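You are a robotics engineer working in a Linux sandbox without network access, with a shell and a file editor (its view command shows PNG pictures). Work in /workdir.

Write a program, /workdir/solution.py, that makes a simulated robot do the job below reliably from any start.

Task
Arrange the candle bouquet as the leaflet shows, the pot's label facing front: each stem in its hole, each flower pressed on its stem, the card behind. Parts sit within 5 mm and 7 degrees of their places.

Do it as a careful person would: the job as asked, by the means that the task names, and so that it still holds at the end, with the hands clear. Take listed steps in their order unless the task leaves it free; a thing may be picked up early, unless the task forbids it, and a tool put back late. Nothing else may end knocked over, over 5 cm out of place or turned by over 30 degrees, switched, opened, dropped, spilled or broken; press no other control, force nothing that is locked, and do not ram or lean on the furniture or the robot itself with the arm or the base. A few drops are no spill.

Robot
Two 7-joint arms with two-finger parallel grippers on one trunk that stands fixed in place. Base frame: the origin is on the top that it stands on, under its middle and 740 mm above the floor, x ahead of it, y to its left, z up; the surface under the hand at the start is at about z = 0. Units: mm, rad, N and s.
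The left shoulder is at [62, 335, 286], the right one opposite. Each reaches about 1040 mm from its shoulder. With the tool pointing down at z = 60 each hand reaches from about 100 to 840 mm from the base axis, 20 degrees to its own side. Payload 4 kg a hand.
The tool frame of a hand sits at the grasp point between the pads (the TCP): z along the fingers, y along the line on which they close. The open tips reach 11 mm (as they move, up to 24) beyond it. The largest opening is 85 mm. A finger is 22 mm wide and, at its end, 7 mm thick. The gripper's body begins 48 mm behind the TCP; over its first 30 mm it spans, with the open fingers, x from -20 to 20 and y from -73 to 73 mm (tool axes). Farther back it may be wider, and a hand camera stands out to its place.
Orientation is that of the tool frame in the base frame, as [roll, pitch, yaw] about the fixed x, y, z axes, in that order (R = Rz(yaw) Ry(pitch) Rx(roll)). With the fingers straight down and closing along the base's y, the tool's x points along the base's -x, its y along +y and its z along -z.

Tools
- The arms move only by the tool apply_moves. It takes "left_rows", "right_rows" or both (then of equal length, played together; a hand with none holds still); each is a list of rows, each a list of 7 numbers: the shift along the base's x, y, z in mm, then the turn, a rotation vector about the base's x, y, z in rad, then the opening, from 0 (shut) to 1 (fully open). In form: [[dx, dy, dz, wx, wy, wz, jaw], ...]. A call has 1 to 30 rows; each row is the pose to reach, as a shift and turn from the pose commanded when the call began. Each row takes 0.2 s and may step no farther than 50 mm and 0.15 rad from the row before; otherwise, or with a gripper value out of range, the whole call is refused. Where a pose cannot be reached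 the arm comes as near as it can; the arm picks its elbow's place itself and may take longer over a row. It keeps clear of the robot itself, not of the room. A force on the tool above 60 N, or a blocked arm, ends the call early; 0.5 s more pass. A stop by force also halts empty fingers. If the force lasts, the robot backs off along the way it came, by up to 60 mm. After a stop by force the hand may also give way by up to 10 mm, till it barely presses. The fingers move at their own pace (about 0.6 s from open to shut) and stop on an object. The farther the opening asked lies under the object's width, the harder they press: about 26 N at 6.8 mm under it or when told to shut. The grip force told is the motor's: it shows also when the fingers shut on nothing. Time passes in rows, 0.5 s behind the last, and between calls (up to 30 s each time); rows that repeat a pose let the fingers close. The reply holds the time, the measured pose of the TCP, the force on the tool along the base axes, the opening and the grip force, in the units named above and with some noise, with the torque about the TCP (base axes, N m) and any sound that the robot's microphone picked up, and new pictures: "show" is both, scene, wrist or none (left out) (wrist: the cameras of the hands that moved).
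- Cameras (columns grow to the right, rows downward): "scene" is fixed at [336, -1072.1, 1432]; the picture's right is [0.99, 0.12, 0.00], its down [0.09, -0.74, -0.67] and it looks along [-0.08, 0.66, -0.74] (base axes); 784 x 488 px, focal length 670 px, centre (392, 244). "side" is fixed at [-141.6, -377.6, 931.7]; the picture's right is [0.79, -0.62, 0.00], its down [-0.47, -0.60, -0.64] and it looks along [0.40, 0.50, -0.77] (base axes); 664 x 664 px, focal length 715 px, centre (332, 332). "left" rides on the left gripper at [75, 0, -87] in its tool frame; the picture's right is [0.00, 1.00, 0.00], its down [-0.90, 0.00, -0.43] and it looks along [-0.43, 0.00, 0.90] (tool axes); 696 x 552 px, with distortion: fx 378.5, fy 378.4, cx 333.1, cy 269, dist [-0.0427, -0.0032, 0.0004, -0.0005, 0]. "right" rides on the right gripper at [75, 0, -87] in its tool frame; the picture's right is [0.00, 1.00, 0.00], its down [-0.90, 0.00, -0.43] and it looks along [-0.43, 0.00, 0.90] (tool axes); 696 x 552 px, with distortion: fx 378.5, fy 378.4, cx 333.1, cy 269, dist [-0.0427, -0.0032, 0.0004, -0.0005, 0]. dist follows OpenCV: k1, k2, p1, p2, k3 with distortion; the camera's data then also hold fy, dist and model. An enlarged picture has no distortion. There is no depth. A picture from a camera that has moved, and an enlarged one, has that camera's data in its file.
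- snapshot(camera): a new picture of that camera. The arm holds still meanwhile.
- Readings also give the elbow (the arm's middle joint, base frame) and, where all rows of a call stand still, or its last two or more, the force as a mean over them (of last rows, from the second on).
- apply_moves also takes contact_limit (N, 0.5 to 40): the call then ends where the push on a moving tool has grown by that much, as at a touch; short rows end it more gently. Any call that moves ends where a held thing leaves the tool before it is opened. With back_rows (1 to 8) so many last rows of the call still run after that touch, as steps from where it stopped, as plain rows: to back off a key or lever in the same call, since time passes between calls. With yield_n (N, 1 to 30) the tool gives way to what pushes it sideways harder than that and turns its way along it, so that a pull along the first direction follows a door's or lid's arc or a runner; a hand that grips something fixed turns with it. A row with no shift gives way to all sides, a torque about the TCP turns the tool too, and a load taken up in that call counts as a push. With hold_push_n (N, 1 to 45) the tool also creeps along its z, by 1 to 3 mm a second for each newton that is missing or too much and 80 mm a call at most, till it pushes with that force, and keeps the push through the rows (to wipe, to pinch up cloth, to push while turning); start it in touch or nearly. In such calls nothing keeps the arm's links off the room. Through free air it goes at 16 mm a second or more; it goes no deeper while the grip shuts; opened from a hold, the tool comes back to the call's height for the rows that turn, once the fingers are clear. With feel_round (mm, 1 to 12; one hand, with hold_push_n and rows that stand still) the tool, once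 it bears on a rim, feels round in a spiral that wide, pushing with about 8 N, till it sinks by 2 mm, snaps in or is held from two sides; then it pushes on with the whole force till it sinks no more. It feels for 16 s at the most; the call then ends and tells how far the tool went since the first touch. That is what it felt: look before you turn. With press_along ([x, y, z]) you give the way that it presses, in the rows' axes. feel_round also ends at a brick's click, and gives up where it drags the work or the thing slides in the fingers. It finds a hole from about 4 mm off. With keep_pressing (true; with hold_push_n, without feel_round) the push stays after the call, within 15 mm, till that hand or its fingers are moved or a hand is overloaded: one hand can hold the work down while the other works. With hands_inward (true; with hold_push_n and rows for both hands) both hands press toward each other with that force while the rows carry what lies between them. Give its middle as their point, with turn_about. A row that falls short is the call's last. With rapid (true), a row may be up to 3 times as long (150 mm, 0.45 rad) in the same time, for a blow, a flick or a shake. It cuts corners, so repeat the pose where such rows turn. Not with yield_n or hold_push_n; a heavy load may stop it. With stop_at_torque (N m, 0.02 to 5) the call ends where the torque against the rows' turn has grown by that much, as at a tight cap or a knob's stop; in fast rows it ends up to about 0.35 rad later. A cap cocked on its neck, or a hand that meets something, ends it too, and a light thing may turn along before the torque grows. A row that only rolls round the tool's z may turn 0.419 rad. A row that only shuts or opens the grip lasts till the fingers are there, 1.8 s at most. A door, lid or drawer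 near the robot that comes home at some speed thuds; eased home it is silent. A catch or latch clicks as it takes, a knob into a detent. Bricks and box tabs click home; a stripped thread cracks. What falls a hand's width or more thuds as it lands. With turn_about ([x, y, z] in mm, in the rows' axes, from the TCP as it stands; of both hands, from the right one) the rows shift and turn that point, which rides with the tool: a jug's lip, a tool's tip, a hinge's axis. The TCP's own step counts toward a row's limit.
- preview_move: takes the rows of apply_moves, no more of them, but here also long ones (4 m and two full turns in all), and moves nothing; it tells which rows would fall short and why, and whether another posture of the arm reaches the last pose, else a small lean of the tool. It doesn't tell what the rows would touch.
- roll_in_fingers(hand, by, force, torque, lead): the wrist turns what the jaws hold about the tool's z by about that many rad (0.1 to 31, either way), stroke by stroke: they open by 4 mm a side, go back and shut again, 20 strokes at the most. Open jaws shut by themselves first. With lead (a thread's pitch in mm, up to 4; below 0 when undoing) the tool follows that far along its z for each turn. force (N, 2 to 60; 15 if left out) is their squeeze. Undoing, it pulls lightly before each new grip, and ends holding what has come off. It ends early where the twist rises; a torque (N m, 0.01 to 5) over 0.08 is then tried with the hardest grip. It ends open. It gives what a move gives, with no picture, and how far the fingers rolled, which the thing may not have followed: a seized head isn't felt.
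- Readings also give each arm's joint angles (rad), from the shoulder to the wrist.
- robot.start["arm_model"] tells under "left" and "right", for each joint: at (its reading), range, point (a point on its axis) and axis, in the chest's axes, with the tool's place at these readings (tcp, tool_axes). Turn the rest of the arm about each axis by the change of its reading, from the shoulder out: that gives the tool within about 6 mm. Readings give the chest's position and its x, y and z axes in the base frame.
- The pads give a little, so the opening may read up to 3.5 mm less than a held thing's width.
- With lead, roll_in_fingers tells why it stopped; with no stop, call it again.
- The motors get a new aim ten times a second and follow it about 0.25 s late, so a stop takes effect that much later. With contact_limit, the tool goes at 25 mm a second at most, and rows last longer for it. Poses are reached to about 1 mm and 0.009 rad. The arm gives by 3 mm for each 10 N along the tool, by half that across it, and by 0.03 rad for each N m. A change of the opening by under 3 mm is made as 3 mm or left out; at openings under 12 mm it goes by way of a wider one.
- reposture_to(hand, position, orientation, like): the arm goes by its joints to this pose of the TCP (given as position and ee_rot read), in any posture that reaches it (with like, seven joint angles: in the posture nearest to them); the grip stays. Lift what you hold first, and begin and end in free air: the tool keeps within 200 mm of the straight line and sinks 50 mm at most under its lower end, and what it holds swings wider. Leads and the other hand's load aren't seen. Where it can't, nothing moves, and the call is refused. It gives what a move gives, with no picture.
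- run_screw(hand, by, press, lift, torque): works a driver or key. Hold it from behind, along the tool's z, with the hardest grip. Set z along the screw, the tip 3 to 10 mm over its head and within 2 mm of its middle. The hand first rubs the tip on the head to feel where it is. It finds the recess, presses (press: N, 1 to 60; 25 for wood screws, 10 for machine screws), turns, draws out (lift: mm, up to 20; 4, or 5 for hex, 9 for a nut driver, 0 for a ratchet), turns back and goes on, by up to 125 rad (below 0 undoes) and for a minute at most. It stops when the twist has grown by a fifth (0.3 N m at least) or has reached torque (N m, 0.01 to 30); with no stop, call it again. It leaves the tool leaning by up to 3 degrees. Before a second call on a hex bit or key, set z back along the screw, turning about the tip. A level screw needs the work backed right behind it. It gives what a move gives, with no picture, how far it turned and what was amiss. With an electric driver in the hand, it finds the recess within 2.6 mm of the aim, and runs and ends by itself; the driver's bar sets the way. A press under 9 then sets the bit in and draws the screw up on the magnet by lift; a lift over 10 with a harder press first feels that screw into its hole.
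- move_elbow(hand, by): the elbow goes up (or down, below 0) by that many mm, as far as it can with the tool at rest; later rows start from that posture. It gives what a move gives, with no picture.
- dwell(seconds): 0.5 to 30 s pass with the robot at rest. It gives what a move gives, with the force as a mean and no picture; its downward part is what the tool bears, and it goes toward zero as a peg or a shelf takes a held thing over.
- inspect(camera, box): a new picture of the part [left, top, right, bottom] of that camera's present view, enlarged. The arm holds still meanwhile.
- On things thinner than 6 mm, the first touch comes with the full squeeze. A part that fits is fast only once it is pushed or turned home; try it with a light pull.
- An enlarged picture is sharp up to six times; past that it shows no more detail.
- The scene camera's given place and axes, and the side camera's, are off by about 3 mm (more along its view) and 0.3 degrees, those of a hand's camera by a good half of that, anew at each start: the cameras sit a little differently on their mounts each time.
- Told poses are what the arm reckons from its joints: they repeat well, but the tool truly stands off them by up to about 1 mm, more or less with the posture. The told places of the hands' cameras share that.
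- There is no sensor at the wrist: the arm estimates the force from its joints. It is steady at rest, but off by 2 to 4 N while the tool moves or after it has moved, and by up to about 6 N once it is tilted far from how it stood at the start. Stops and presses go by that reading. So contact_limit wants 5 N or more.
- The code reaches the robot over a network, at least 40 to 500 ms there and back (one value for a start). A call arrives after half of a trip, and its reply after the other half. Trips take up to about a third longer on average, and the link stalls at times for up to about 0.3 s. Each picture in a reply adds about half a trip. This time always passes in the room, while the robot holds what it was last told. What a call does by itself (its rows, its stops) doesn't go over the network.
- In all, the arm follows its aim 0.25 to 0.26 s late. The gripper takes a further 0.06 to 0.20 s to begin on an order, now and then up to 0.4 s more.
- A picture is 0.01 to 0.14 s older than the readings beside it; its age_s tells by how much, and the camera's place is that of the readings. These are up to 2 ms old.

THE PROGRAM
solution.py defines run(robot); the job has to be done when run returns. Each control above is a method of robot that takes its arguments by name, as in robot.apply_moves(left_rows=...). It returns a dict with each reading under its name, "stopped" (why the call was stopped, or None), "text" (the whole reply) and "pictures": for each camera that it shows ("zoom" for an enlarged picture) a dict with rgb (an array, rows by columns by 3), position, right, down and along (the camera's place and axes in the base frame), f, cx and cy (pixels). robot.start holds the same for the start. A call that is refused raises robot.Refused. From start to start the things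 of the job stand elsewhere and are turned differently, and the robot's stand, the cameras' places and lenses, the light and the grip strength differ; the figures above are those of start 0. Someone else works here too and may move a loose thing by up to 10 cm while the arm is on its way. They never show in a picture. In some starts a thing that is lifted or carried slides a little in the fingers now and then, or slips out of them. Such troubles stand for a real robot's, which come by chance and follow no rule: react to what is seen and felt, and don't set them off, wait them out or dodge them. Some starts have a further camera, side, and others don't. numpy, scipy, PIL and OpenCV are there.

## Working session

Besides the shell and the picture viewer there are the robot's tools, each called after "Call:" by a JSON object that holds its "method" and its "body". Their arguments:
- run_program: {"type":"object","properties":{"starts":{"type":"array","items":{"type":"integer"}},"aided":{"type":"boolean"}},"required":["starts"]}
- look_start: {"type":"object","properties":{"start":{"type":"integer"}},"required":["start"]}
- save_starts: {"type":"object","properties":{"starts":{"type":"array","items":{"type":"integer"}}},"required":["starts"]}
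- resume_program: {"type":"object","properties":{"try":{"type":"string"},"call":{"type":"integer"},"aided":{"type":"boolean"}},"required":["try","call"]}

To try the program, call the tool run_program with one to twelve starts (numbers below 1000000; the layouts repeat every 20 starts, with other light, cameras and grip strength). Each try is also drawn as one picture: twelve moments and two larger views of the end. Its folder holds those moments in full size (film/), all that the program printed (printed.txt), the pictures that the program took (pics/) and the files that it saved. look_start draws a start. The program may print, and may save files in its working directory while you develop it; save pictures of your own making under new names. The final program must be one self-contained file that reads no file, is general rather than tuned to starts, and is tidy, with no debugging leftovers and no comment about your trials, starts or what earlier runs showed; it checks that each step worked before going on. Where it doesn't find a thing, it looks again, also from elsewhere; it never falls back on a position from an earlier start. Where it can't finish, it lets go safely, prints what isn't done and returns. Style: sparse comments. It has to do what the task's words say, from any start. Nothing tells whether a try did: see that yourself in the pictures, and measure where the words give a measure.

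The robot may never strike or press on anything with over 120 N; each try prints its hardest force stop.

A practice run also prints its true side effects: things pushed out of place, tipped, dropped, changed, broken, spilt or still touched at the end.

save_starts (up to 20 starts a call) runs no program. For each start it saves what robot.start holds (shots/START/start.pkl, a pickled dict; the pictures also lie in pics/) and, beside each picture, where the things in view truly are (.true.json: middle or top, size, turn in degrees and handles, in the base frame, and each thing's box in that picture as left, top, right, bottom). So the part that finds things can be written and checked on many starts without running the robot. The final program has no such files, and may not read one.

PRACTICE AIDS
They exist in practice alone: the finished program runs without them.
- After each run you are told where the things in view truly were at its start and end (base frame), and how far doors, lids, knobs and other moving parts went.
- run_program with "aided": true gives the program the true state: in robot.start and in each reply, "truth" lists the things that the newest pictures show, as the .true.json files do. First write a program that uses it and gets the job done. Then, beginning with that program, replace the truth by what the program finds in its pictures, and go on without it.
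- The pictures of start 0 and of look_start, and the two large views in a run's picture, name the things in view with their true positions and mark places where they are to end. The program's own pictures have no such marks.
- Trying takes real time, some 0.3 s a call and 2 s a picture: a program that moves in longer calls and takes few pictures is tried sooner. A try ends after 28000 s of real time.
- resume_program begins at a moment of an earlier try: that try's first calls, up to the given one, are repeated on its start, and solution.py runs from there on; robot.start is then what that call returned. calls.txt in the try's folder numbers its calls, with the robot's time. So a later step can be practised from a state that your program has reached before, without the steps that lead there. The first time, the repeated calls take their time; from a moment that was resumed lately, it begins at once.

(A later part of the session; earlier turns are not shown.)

```bash
cd /workdir; ls; ls dev; cat dev/mk.sh; cat dev/p1.py
```

```text
dev
pics
runs
shots
solution.py
start0
__pycache__
col.py
common.py
dbg.py
g2.py
g3.py
grid.py
kin.py
leaf.png
leafz.png
lib0.py
lib1.py
m.png
m2.png
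main.py
mk.sh
mont.py
ov.py
p1.py
p2.py
p3.py
quick_aided.py
rec.py
scene0.png
scene1.png
scene2.png
scene3.png
t1.py
t2.py
x1.py
#!/bin/sh
cd /workdir; cat dev/p1.py dev/p2.py dev/p3.py > dev/main.py; python3 -m py_compile dev/main.py || exit 1
if [ "$1" = final ]; then cp dev/main.py solution.py; else cat dev/main.py "$@" dev/dbg.py > solution.py; fi
"""Arranges the candle bouquet. Lengths are in mm, forces in N."""
from functools import lru_cache
from itertools import product

import cv2
import numpy as np
from scipy.spatial import ConvexHull
from scipy.spatial.transform import Rotation

# The leaflet's steps. Hole 0 is at the back, 1 to 5 follow anticlockwise, 6 is the middle.
STEPS = [('short', 3), ('short', 2), ('short', 4), ('rose', 3), ('daisy', 2), ('daisy', 4),
         ('medium', 1), ('medium', 5), ('tulip', 1), ('tulip', 5), ('long', 6), ('rose', 6),
         ('card', 0)]
HOLES = np.array([[56 * np.cos(a), 56 * np.sin(a), 0] for a in np.arange(6) * np.pi / 3] + [[0, 0, 0]])
STEMS = ('short', 'medium', 'long')
FLOWERS = ('rose', 'daisy', 'tulip')
LENGTH = dict(short=70, medium=100, long=130, card=169, rose=49, daisy=42, tulip=54)
WIDTH = dict(short=7, medium=7, long=7, card=8, rose=42.5, daisy=44, tulip=35)
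POT_HEIGHT, HOLE_DEPTH, SOCKET_DEPTH, RACK_DEPTH, PEG_HEIGHT = 61, 35, 12, 26, 12

CAMERA = np.array([75., 0, -87])
UPPER_ARM, FOREARM, WRIST = 420.8, 314.4, 309.5
UP = np.array([0., 0, 1])
ORIGIN = np.zeros(3), np.eye(3)

# Hue, its tolerance, least and most saturation, least brightness against the grey board.
TINTS = dict(green=(-121, 20, .25, 1.3, -2.6), moss=(-112, 18, .35, 1.2, -2.2),
             teal=(177, 22, .35, 2., -2.6), pink=(20, 24, .3, 1.6, -2.6),
             yellow=(-77, 12, .7, 2., -1.6), brass=(-80, 16, .25, 1.1, -1.1),
             wood=(-54, 15, .28, .9, -2.2), clay=(-33, 13, .45, 1.1, -1.8),
             cream=(-68, 28, .1, .3, -.9), white=(-60, 180, 0, .14, -.6))


class Mishap(Exception):
    """A step went wrong and can be tried again."""


def norm(v):
    return np.linalg.norm(v, axis=-1)


def unit(v):
    return v / np.maximum(norm(v), 1e-9)[..., None]


def turn(vector):
    return Rotation.from_rotvec(vector).as_matrix()


def rotvec(matrix):
    return Rotation.from_matrix(matrix).as_rotvec()


def spin(degrees):
    return turn(np.radians(degrees) * UP)


def swing(a, b):
    """The shortest turn from direction a to direction b."""
    axis = np.cross(a, b)
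    return turn(unit(axis) * np.arctan2(norm(axis), a @ b))


def angle(a, b):
    return np.degrees(np.arccos(np.clip(unit(a) @ unit(b), -1, 1)))


def tool(yaw, tilt=0):
    """Fingers down; yaw 180 has the camera on the far side, and tilt leans the hand towards it."""
    return spin(yaw) @ turn([0, -np.radians(tilt), 0]) @ np.diag([-1., 1, -1])


def grid(*ranges):
    return np.stack(np.meshgrid(*ranges, indexing='ij'), -1).reshape(-1, len(ranges)).astype(float)


def circle(radius, count, z=0., start=0.):
    a = np.radians(start) + np.arange(count) * 2 * np.pi / count
    return np.stack([radius * np.cos(a), radius * np.sin(a), np.full(count, float(z))], 1)


# ---------------------------------------------------------------- shapes

class Piece:
    """A convex lump of one colour, whose real outline strays from the model by about rough."""

    def __init__(self, points, tint=None, rough=.2):
        self.hull = ConvexHull(points)
        self.points, self.tint, self.rough = points[self.hull.vertices], tint, rough
        self.planes = np.unique(self.hull.equations.round(4), axis=0)
        self.middle, self.half = (points.max(0) + points.min(0)) / 2, np.ptp(points, axis=0) / 2

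    def skin(self):
        weights = np.random.default_rng(0).dirichlet([.6] * 3, 12000 // len(self.hull.simplices))
        points = np.vstack([self.points, *(weights @ self.hull.points[self.hull.simplices])])
        return points[np.unique(np.round(points / 6), axis=0, return_index=True)[1]]

    def crossing(self, points, eye, margin):
        """Whether the sight line of each point meets the piece at all, and before the point."""
        rate = (eye - points) @ self.planes[:, :3].T + 1e-12
        t = (margin - points @ self.planes[:, :3].T - self.planes[:, 3]) / rate
        enter, leave = np.where(rate < 0, t, -np.inf).max(1), np.where(rate > 0, t, np.inf).min(1)
        return enter < leave, (enter < leave) & (leave > 0) & (enter < 1)


def lathe(profile, tint=None, rough=.2, at=0):
    return Piece(np.vstack([circle(r, 32, h) for h, r in profile]) + at, tint, rough)


def box(x, y, z, tint=None, rough=.2):
    return Piece(grid(x, y, z), tint, rough)


def stem_shape(length):
    return [lathe([(0, 1.3), (4, 3.5), (length - 10, 3.5)], 'green'),
            lathe([(length - 10, 2.5), (length - 1, 2.5), (length, 1.8)], 'wood')]


def flower_shape(profile, tint):
    return [lathe([(0, 6.8), (11, 7.75)], 'green'), lathe([(11, 7.75), (15, 10.5)], 'green'),
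            lathe(profile, tint, 1.2)]


SHAPES = dict(
    {kind: stem_shape(LENGTH[kind]) for kind in STEMS},
    rose=flower_shape([(15, 10.3), (20, 16), (27, 20), (33, 20), (40, 12)], 'pink'),
    tulip=flower_shape([(14, 11), (20, 15), (31, 16.8), (42, 15.3), (49, 11)], 'teal'),
    daisy=flower_shape([(15, 10), (23, 20.5), (30, 20.5), (32, 14)], 'white'),
    card=[lathe([(0, 1.3), (4, 3.5), (135, 3.5)], 'wood'), box((-4, 4), (-27.8, 27.8), (135.2, 168.8), 'cream', .3)],
    pot=[lathe([(-POT_HEIGHT, 68), (-12, 78), (-1.5, 78)])]
    + [lathe([(-.3, 8.7), (0, 8.7)], 'brass', at=hole) for hole in HOLES],
    rack=[box((-28, 28), (-18, 18), (0, RACK_DEPTH))],
    peg=[lathe([(0, 3), (PEG_HEIGHT + SOCKET_DEPTH, 3)])],
    post=[lathe([(0, 55), (450, 55)])])


@lru_cache(None)
def hand_shape(gap):
    """The hand in the tool frame; the first seven pieces are those that its camera sees."""
    y, tip = gap / 2, 24 - 12.5 * (gap / 85) ** 3
    link = [(y, tip - 44), (y + 32, tip - 43), (64 + y / 4, -60 - y / 2), (64 + y / 4, -76 - y / 2.5),
            (40, -100), (5, -100)]
    pieces = []
    for s in (-1, 1):
        pieces += [box((-11, 11), (s * y, s * (y + 7)), (tip - 38, tip), rough=.5),
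                   box((-11, 11), (s * y, s * (y + 13)), (tip - 45, tip - 6)),
                   Piece(np.array([(x, s * a, z) for x in (-19, 19) for a, z in link]))]
    mount = [(64, -92), (85, -82), (98, -104), (35, -124), (35, -112)]
    return pieces + [box((-20, 20), (-42, 42), (-100, -48)), box((-56, -37), (-16, 16), (-120, -82)),
                     Piece(np.array([(x, s, z) for s in (-15, 15) for x, z in mount], float)),
                     box((30, 79), (-48, 48), (-170, -133)),
                     Piece(np.vstack([circle(41, 8, -100), circle(52, 8, -350)]))]


@lru_cache(None)
def skin_of(piece):
    return piece.skin()


class Thing:
    """A shape at a pose. A part's origin is its foot, and its lowest `sunk` mm are out of sight."""

    def __init__(self, kind, p, R=np.eye(3), sunk=-np.inf, pieces=None):
        self.kind, self.p, self.R, self.sunk = kind, np.array(p, float), R, sunk
        self.pieces = pieces or SHAPES[kind]

    @property
    def pose(self):
        return self.p, self.R

    @property
    def axis(self):
        return self.R[:, 2]

    @property
    def top(self):
        return self.at(LENGTH[self.kind])

    def at(self, height):
        return self.p + height * self.axis

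    def world(self, points):
        return points @ self.R.T + self.p

    def local(self, points):
        return (points - self.p) @ self.R

    def moved(self, p, R):
        return Thing(self.kind, p, R, self.sunk, self.pieces)

    def carried(self, old, new):
        """This thing after the frame that holds it went from pose old to pose new."""
        change = new[1] @ old[1].T
        return self.moved(new[0] + change @ (self.p - old[0]), change @ self.R)

    def cloud(self):
        return self.world(np.vstack([skin_of(piece) for piece in self.pieces]))


def clearance(cloud, things, floor):
    """The least distance of the things from the cloud's points and from the floor, up to 30."""
    least = 30
    for thing in things:
        bottom = min(thing.world(piece.points)[:, 2].min() for piece in thing.pieces)
        least = min(least, bottom - floor)
        points = thing.local(cloud[cloud[:, 2] > bottom - 30])
        for piece in thing.pieces:
            near = points[(abs(points - piece.middle) < piece.half + 30).all(1)]
            if len(near):
                least = min(least, (near @ piece.planes[:, :3].T + piece.planes[:, 3]).max(1).min())
    return least


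def hidden(points, eye, things):
    result = np.zeros(len(points), bool)
    for thing in things:
        for piece in thing.pieces:
            result |= piece.crossing(thing.local(points), thing.local(eye), 2 * piece.rough)[1]
    return result


# ---------------------------------------------------------------- vision

def likeness(colours, tint):
    """How well white-balanced colours fit a tint, from 0 to 1."""
    hue, tolerance, low, high, dark = TINTS[tint]
    logs = np.log(np.maximum(colours, 0) + .025)
    red, blue = logs[..., 0] - logs[..., 1], logs[..., 2] - logs[..., 1]
    saturation = np.hypot(red, blue)
    off = (np.degrees(np.arctan2(blue, red)) - hue + 180) % 360 - 180
    misfit = ((off / tolerance) ** 4 + (np.maximum(low - saturation, 0) / (.2 * low + .01)) ** 2
              + (np.maximum(saturation - high, 0) / (.2 * high)) ** 2
              + (np.maximum(dark - logs.mean(-1), 0) / .2) ** 2)
    return 1 / (1 + misfit)


def sample(image, pixels):
    return np.concatenate([cv2.remap(image, pixels[i:i + 30000].astype(np.float32), None, cv2.INTER_LINEAR,
                                     borderMode=cv2.BORDER_REPLICATE) for i in range(0, len(pixels), 30000)])


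def camera_axes(picture):
    return np.array([picture[key] for key in ('right', 'down', 'along')], float).T


class View:
    """A hand camera's picture, with the hand as it stood and the camera's measured faults."""

    def __init__(self, picture, hand, mount, white):
        self.picture, self.hand = picture, hand
        self.height, self.width = picture['rgb'].shape[:2]
        self.set_mount(mount)
        self.set_white(white)

    def set_mount(self, mount):
        self.axes = turn(self.hand.R @ mount[3:]) @ camera_axes(self.picture)
        self.eye = np.array(self.picture['position']) + self.hand.R @ mount[:3]

    def set_white(self, white):
        self.white, self.maps = np.float32(white), {}

    def project(self, points):
        q = (points - self.eye) @ self.axes
        x, y = np.moveaxis(q[..., :2] / np.maximum(q[..., 2:], 1), -1, 0)
        x, y, lens = np.clip(x, -1.5, 1.5), np.clip(y, -1.5, 1.5), self.picture
        if lens.get('dist') is not None:
            k1, k2, p1, p2, k3 = lens['dist']
            r = x * x + y * y
            gain = 1 + r * (k1 + r * (k2 + r * k3))
            x, y = (x * gain + 2 * p1 * x * y + p2 * (r + 2 * x * x),
                    y * gain + p1 * (r + 2 * y * y) + 2 * p2 * x * y)
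        return np.stack([lens['cx'] + lens['f'] * x, lens['cy'] + lens.get('fy', lens['f']) * y], -1) - .5

    def scale(self, points):
        """Pixels per mm."""
        return self.picture['f'] / np.maximum((points - self.eye) @ self.axes[:, 2], 1)

    def inside(self, pixels, margin=2):
        return ((pixels > margin) & (pixels < np.array([self.width, self.height]) - 1 - margin)).all(-1)

    def colours(self, pixels):
        """White-balanced colours at a table of pixels."""
        return sample(self.picture['rgb'].astype(np.float32), pixels) / self.white

    def tints(self, pixels, tint):
        """Smoothed colours at a table of pixels, with their likeness to a tint as a fourth value."""
        if tint not in self.maps:
            blur = .5 + self.picture['f'] / 2000
            image = cv2.GaussianBlur(self.picture['rgb'].astype(np.float32), (0, 0), blur) / self.white
            self.maps[tint] = np.dstack([image, likeness(image, tint)]).astype(np.float32)
        return sample(self.maps[tint], pixels)

    def tinted(self, points, tint):
        """The likeness to a tint where a table of points appears; NaN where the view is blind."""
        if 'blind' not in self.maps:
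            self.maps['blind'] = np.zeros((self.height, self.width), np.float32)
            for piece in self.hand.pieces:
                corners = self.project(self.hand.world(piece.points)).astype(np.int32)
                cv2.fillConvexPoly(self.maps['blind'], cv2.convexHull(corners), 1)
        pixels = self.project(points)
        shown = self.inside(pixels) & (sample(self.maps['blind'], pixels) == 0)
        return np.where(shown, self.tints(pixels, tint)[..., 3], np.nan)


def outline(view, thing, others):
    """The thing's visible outline, in parts: (piece, tint beyond it or None, points, outward normals)."""
    eye = thing.local(view.eye)
    for piece in thing.pieces:
        if not piece.tint:
            continue
        pixels = view.project(thing.world(piece.points))
        order = cv2.convexHull(pixels.astype(np.float32), returnPoints=False)[:, 0]
        order = np.append(order, order[0])
        steps = np.diff(pixels[order], axis=0)
        along = np.append(0, np.cumsum(norm(steps)))
        marks = np.arange(0, along[-1], max(2., view.scale(thing.p) * (.3 + piece.rough), along[-1] / 300))
        side = np.searchsorted(along, marks, 'right') - 1
        share = ((marks - along[side]) / np.maximum(norm(steps)[side], 1e-9))[:, None]
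        points = piece.points[order[side]] * (1 - share) + piece.points[order[side + 1]] * share
        keep = (points[:, 2] > thing.sunk) & view.inside(view.project(thing.world(points)), 8)
        beyond = np.full(len(points), None)
        for other in thing.pieces:
            if other.tint == piece.tint and other is not piece:
                keep &= ~other.crossing(points, eye, .3)[0]
            elif other is not piece:
                anywhere, before = other.crossing(points, eye, 1.5 * other.rough - .5)
                keep &= ~before
                beyond[anywhere] = other.tint
        keep[keep] = ~hidden(thing.world(points[keep]), view.eye, others + [view.hand])
        for tint in dict.fromkeys(beyond[keep]):
            some = keep & (beyond == tint)
            yield piece, tint, points[some], unit(steps[side[some]] @ [[0, -1], [1, 0]])


def contrast(inner, outer):
    return norm(inner - outer) / (norm(inner + outer) / 2 + .1)


def edge_merit(inner, outer, own, outside, beyond):
    """own: the likeness inside; outside: the likeness there to beyond or, without one, to the same tint."""
    return own * np.tanh(contrast(inner, outer) / .25) * (outside if beyond else 1 - .6 * outside)


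def find_edges(view, thing, others, reach):
    """Looks across the model's outline for the place where each piece's colour ends.

    A row holds the model point, the normal, the pixel found, the scale, the roughness and 1 if found.
    """
    rows = []
    for piece, beyond, points, normals in outline(view, thing, others):
        pixels, scale = view.project(thing.world(points)), view.scale(thing.world(points))
        band = int(np.clip(round(scale.mean() * .5), 2, 5))
        half = int(np.ceil(scale.mean() * (reach + 1.5 * piece.rough))) + 1
        lines = pixels[:, None] + (np.arange(-half - 2 * band, half + band) + .5)[:, None] * normals[:, None]
        aside = normals[:, None, ::-1] * [1, -1] * band / 3
        profile = np.mean([view.colours(lines + k * aside) for k in range(-2, 3)], 0)
        sums = np.pad(np.cumsum(profile, 1), ((0, 0), (1, 0), (0, 0)))
        means = (sums[:, band:] - sums[:, :-band]) / band
        like = likeness(means, piece.tint)
        inner, outer = means[:, band:-band], means[:, 2 * band:]
        own, step = np.maximum(like[:, band:-band], .9 * like[:, :-2 * band]), norm(inner - outer)
        peak = (step[:, 1:-1] >= step[:, :-2]) & (step[:, 1:-1] >= step[:, 2:])
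        merit = edge_merit(inner, outer, own, likeness(outer, beyond or piece.tint), beyond)
        merit = (merit * step ** .3)[:, 1:-1] * peak
        best, i = merit.argmax(1) + 1, np.arange(len(points))
        a, b, c = step[i, best - 1], step[i, best], step[i, best + 1]
        shift = best - half + np.clip((c - a) / (2 * (2 * b - a - c) + 1e-9), -.5, .5)
        found = peak[i, best - 1] & (own[i, best] > .3) & (contrast(inner, outer)[i, best] > .06)
        rows.append(np.column_stack([points, normals, pixels + shift[:, None] * normals, scale,
                                     np.hypot(piece.rough, .35 / scale), found]))
    return np.vstack(rows) if rows else np.zeros((0, 10))


def edge_errors(view, thing, edges):
    """How far the model's outline is from the edges found, in units of their roughness."""
    off = ((view.project(thing.world(edges[:, :3])) - edges[:, 5:7]) * edges[:, 3:5]).sum(1)
    return off / edges[:, 7] / edges[:, 8]


def adjust(errors, found, x, slack):
    """Robust least squares for x, which is given in units of how far it is expected from zero."""
    for _ in range(5):
        error = errors(x)
        slope = np.stack([(errors(x + 1e-3 * e) - error) / 1e-3 for e in np.eye(len(x))], 1)
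        weighted = slope.T * found / (1 + (error / slack) ** 2) ** 2 / 9
        x = x - np.linalg.solve(weighted @ slope + np.eye(len(x)), weighted @ error + x)
    return x


def first_guess(posed, views, others):
    """Samples poses, ever closer about those whose outline lies best on edges of the right colour."""
    thing, tables = posed(np.zeros(6)), []
    for view in views:
        for piece, beyond, points, normals in outline(view, thing, others):
            alike = (normals @ normals.T > .9).sum(1)
            weights = np.cumsum(1 / np.maximum(alike, 5) ** .7)
            some = np.searchsorted(weights, (np.arange(36) + .5) / 36 * weights[-1])
            points, normals = points[some], normals[some] * view.scale(thing.p)
            slope = np.stack([view.project(posed(.5 * e).world(points)) - view.project(posed(-.5 * e).world(points))
                              for e in np.eye(6)])
            tables.append((view, piece, beyond, view.project(thing.world(points)), slope, normals,
                           min(1, len(alike) / 20)))
    random = np.random.default_rng(0)
    best = np.zeros((1, 6))
    for spread, gap in ((1, 1.4), (.6, 1.2), (.3, 1), (.15, .8), (.06, .6)):
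        noise = spread * random.normal(size=(2500, 6)) * random.uniform(.3, 1.3, (2500, 1))
        tried = np.vstack([best, best[random.integers(len(best), size=2500)] + noise])
        worth = -.003 * (tried ** 2).sum(1) * sum(table[-1] for table in tables)
        for view, piece, beyond, pixels, slope, normals, weight in tables:
            moved, across = pixels + np.tensordot(tried, slope, 1), normals * (gap + piece.rough / 2)
            inner = view.tints(moved - across, piece.tint)
            outer = view.tints(moved + across, beyond or piece.tint)
            worth += weight * edge_merit(inner[..., :3], outer[..., :3], inner[..., 3], outer[..., 3], beyond).mean(1)
        best = tried[np.argsort(-worth)[:20]]
    return best[0]


def fit(thing, views, others, play, pivot=None, frame=np.eye(3)):
    """Fits the thing's outline to the views; returns it and, per view, the share that matches.

    play is how far it may be from where it is thought to be: three shifts and three turns
    (degrees) about pivot, along frame's axes.
    """
    pivot = thing.p if pivot is None else pivot
    play = np.append(play[:3], np.radians(play[3:]))

    def posed(x):
        change = turn(frame @ (x * play)[3:])
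        return thing.carried((pivot, np.eye(3)), (pivot + frame @ (x * play)[:3], change))

    x = first_guess(posed, views, others)
    for reach in (1.5, 1, .6, .5):
        edges = [find_edges(view, posed(x), others, reach) for view in views]
        x = adjust(lambda x: np.concatenate([edge_errors(v, posed(x), e) for v, e in zip(views, edges)]),
                   np.vstack(edges)[:, 9], x, 1 + 4 * reach)
    result = posed(x)
    return result, [((abs(edge_errors(v, result, e)) < 2) * e[:, 9]).sum() / max(len(e), 15)
                    for v, e in zip(views, edges)]


def probes(kind):
    """Spots that tell a thing: (points in its frame, tint, distance aside at which it ends, weight)."""
    def line(*heights):
        return np.outer(heights, UP)
    if kind == 'pot':
        rings = np.vstack([hole + circle(7.3, 4) for hole in HOLES])
        return [(np.vstack([circle(32, 6, 0, 30), circle(62, 6, 0, 30)]), 'moss', 0, 1),
                (circle(75, 12), 'clay', 0, 1), (rings, 'brass', 0, 1)]
    if kind == 'card':
        return [(line(*range(5, 130, 12)), 'wood', 7, 2),
                (grid([0], [-22, -8, 8, 22], [141, 163]), 'cream', 0, 1)]
    if kind in STEMS:
        length = LENGTH[kind]
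        return [(line(*np.linspace(4, length - 17, 9)), 'green', 7, 2),
                (line(length - 3), 'wood', 0, 1), (line(length + 1, length + 8), 'green', 0, -1)]
    if kind == 'daisy':
        return [(circle(3.5, 4, 31), 'yellow', 0, 1), (circle(15, 8, 29), 'white', 0, 1)]
    tint, radius = ('pink', 20) if kind == 'rose' else ('teal', 16.5)
    return [(np.vstack([circle(.7 * radius, 6, 30), line(22, 38)]), tint, 0, 1), (line(30), tint, radius + 5, 1)]


def scores(thing, view, places, turns):
    """How much the view looks as if the thing stood at each pose; NaN where it can't tell."""
    total, weights = 0, 0
    for points, tint, aside, weight in probes(thing.kind):
        points = places[:, None] + points[points[:, 2] > thing.sunk] @ np.swapaxes(turns, -1, -2)
        value = view.tinted(points, tint)
        if aside:
            side = aside * unit(np.cross(points - view.eye, turns[..., None, :, 2]))
            value = value - np.fmax(view.tinted(points + side, tint), view.tinted(points - side, tint)) * .8
        shown = np.isfinite(value).sum(1)
        total = total + weight * np.nansum(value, 1) / np.where(2 * shown > value.shape[1], shown, np.nan)
        weights += max(weight, 0)
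    return total / weights


def agreement(thing, views, places, turns):
    """The mean score in the two views that speak most for each pose."""
    table = np.nan_to_num([scores(thing, view, places, turns) for view in views])
    return np.sort(table, 0)[-2:].mean(0)
```

```bash
cd /workdir; cat dev/p2.py
```

```text
def best_poses(thing, views, places, turns, least, apart=25):
    """The best-scoring poses, no two at nearly one place, as (score, thing)."""
    turns = np.broadcast_to(turns, (len(places), 3, 3))
    values = agreement(thing, views, places, turns)
    found = []
    while values.max(initial=0) > least:
        best = values.argmax()
        found.append((values[best], thing.moved(places[best], turns[best])))
        values[norm(places - places[best]) < apart] = 0
    return found


def search(thing, views, places, turns, least):
    """Tries every place with every turn; places that lack the thing's main colour are skipped."""
    points, tint = probes(thing.kind)[0][:2]
    points = points[points[:, 2] > thing.sunk]
    spots = places[:, None] + points[len(points) // 2:][:1] @ turns[0].T
    places = places[np.nan_to_num([view.tinted(spots, tint)[:, 0] for view in views]).max(0) > .3]
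    if not len(places):
        return []
    return best_poses(thing, views, np.repeat(places, len(turns), 0), np.tile(turns, (len(places), 1, 1)), least)


# ---------------------------------------------------------------- arms

class Arm:
    """One arm with its hand and camera. A pose is a pair of position and rotation matrix."""

    def __init__(self, robot, name, readings):
        self.robot, self.name, self.readings = robot, name, readings
        self.side = 1 if name == 'left' else -1
        joints = np.array(robot.start['arm_model'][name]['point'])
        self.shoulder = robot.start['chest position'] + np.append(joints[0, :2], joints[1, 2])
        self.gap = min(85, self.read('finger_gap'))
        self.mount, self.white, self.load = np.zeros(6), np.full(3, 145.), None
        self.lens, self.aim = robot.start['pictures'][name], self.pose
        self.lens_axes = self.pose[1].T @ camera_axes(self.lens)

    def read(self, key):
        return np.array(self.readings[f'{self.name}_{key}'])

    @property
    def pose(self):
        return self.read('position'), Rotation.from_euler('xyz', self.read('ee_rot')).as_matrix()

    def hand(self, pose=None, gap=None):
        gap = self.read('finger_gap') if gap is None else gap
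        return Thing('hand', *(pose or self.pose), pieces=hand_shape(int(np.clip(gap, 0, 85))))

    def held(self, pose=None):
        return self.load.carried(ORIGIN, pose or self.pose)

    def hold(self, thing, pose=None):
        self.load = thing.carried(pose or self.pose, ORIGIN)

    def posture(self, p, R):
        """With the elbow up: the room left in the joints (under 0: out of reach) and the hand's roll."""
        reach = p - WRIST * R[:, 2] - self.shoulder
        distance, way = norm(reach), unit(reach)
        cos = np.clip((UPPER_ARM ** 2 + distance ** 2 - FOREARM ** 2) / (2 * UPPER_ARM * distance), -1, 1)
        elbow = UPPER_ARM * (cos * way + np.sqrt(1 - cos ** 2) * unit(UP - way * way[2]))
        forearm = unit(reach - elbow) @ R
        bend, roll = np.arccos(forearm[2]), np.arctan2(forearm[1], forearm[0])
        room = min((distance - 258) / 40, (718 - distance) / 50, (norm(reach[:2]) - 110) / 50,
                   (bend - .35) / .3, (1.98 - bend) / .2, (2.4 - abs(roll)) / .6)
        return room, roll

    def line(self, a, b, step):
        """Poses from a to b, rolling the way that keeps the last joint within its range."""
        change = b[1] @ a[1].T
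        twist = np.arctan2(change[1, 0] - change[0, 1], change[0, 0] + change[1, 1])
        lean = rotvec(turn(-twist * UP) @ change)
        options = []
        for twist in (twist, twist - np.sign(twist) * 2 * np.pi)[:1 + (abs(twist) > .5)]:
            count = int(max(norm(b[0] - a[0]) / step, (abs(twist) + norm(lean)) / .13)) + 1
            poses = [(a[0] + t * (b[0] - a[0]), turn(t * twist * UP) @ turn(t * lean) @ a[1])
                     for t in np.arange(1, count + 1) / count]
            rolls = np.unwrap([-self.side * self.read('joint angles')[6]]
                              + [self.posture(*pose)[1] for pose in poses])
            options.append((abs(rolls[-1]), poses))
        return min(options, key=lambda option: option[0])[1]

    def play(self, poses, **options):
        """Goes through the poses; returns the replies' text, or raises if the load is lost."""
        text = ''
        for first in range(0, len(poses), 20):
            chunk = poses[first:first + 20]
            rows = [[*map(float, p - self.aim[0]), *map(float, rotvec(R @ self.aim[1].T)),
                     float(np.clip(self.gap / 85, 0, 1))] for p, R in chunk]
            reply = self.robot.apply_moves(**{f'{self.name}_rows': rows}, **options)
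            self.readings.update(reply)
            text, self.aim = text + reply['text'], chunk[-1]
            if reply['stopped'] or norm(self.aim[0] - self.pose[0]) > 12:
                self.aim = self.pose
                break
        if self.load and self.read('finger_gap') < .6 * WIDTH[self.load.kind] or 'left the tool' in text:
            raise Mishap('it slipped out of the fingers')
        return text

    def move(self, p, R=None, step=None, **options):
        pose = p, self.aim[1] if R is None else R
        return self.play(self.line(self.aim, pose, step or (32 if self.load else 45)), **options)

    def trim(self):
        """In free air: takes part of the gap between the pose asked for and the pose read as an offset."""
        (p, R), (q, S) = self.aim, self.pose
        self.aim = p + .4 * (q - p), turn(.4 * rotvec(S @ R.T)) @ R

    def settle(self, p, R):
        for tolerance in (1, 1.3, 1.6, 3):
            self.trim()
            self.move(p, R)
            if norm(self.pose[0] - p) < tolerance and np.degrees(norm(rotvec(self.pose[1] @ R.T))) < .6 * tolerance:
                return
        raise Mishap('the arm did not get there')

    def lower(self, distance, limit, step=3):
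        """Goes down till the push grows by limit; tells whether it did."""
        self.move(self.aim[0] - distance * UP, step=step, contact_limit=limit)
        return bool(self.readings['stopped'])

    def jaws(self, gap):
        self.gap = gap
        self.play([self.aim] * 3)

    def view_of(self, picture):
        R = Rotation.from_matrix(camera_axes(picture) @ self.lens_axes.T).as_matrix()
        hand = self.hand((picture['position'] - R @ CAMERA, R))
        hand.pieces = hand.pieces[:7]
        return View(picture, hand, self.mount, self.white)

    def look(self, points=None, margin=12):
        """A picture, enlarged about the points if any are given."""
        if points is None:
            return self.view_of(self.robot.snapshot(camera=self.name)['pictures'][self.name])
        p, R = self.pose
        right, down, along = (R @ self.lens_axes).T
        whole = self.view_of(dict(self.lens, position=p + R @ CAMERA, right=right, down=down, along=along))
        pixels, size = whole.project(points), np.array([whole.width, whole.height])
        span = np.ptp(pixels, axis=0) + 2 * margin * whole.scale(points).mean()
        span = size * np.clip((span / size).max(), 1 / 6, 1)
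        corner = np.clip((pixels.min(0) + pixels.max(0) - span) / 2, 0, size - span)
        reply = self.robot.inspect(camera=self.name, box=[int(v) for v in (*corner, *(corner + span))])
        return self.view_of(reply['pictures']['zoom'])
```

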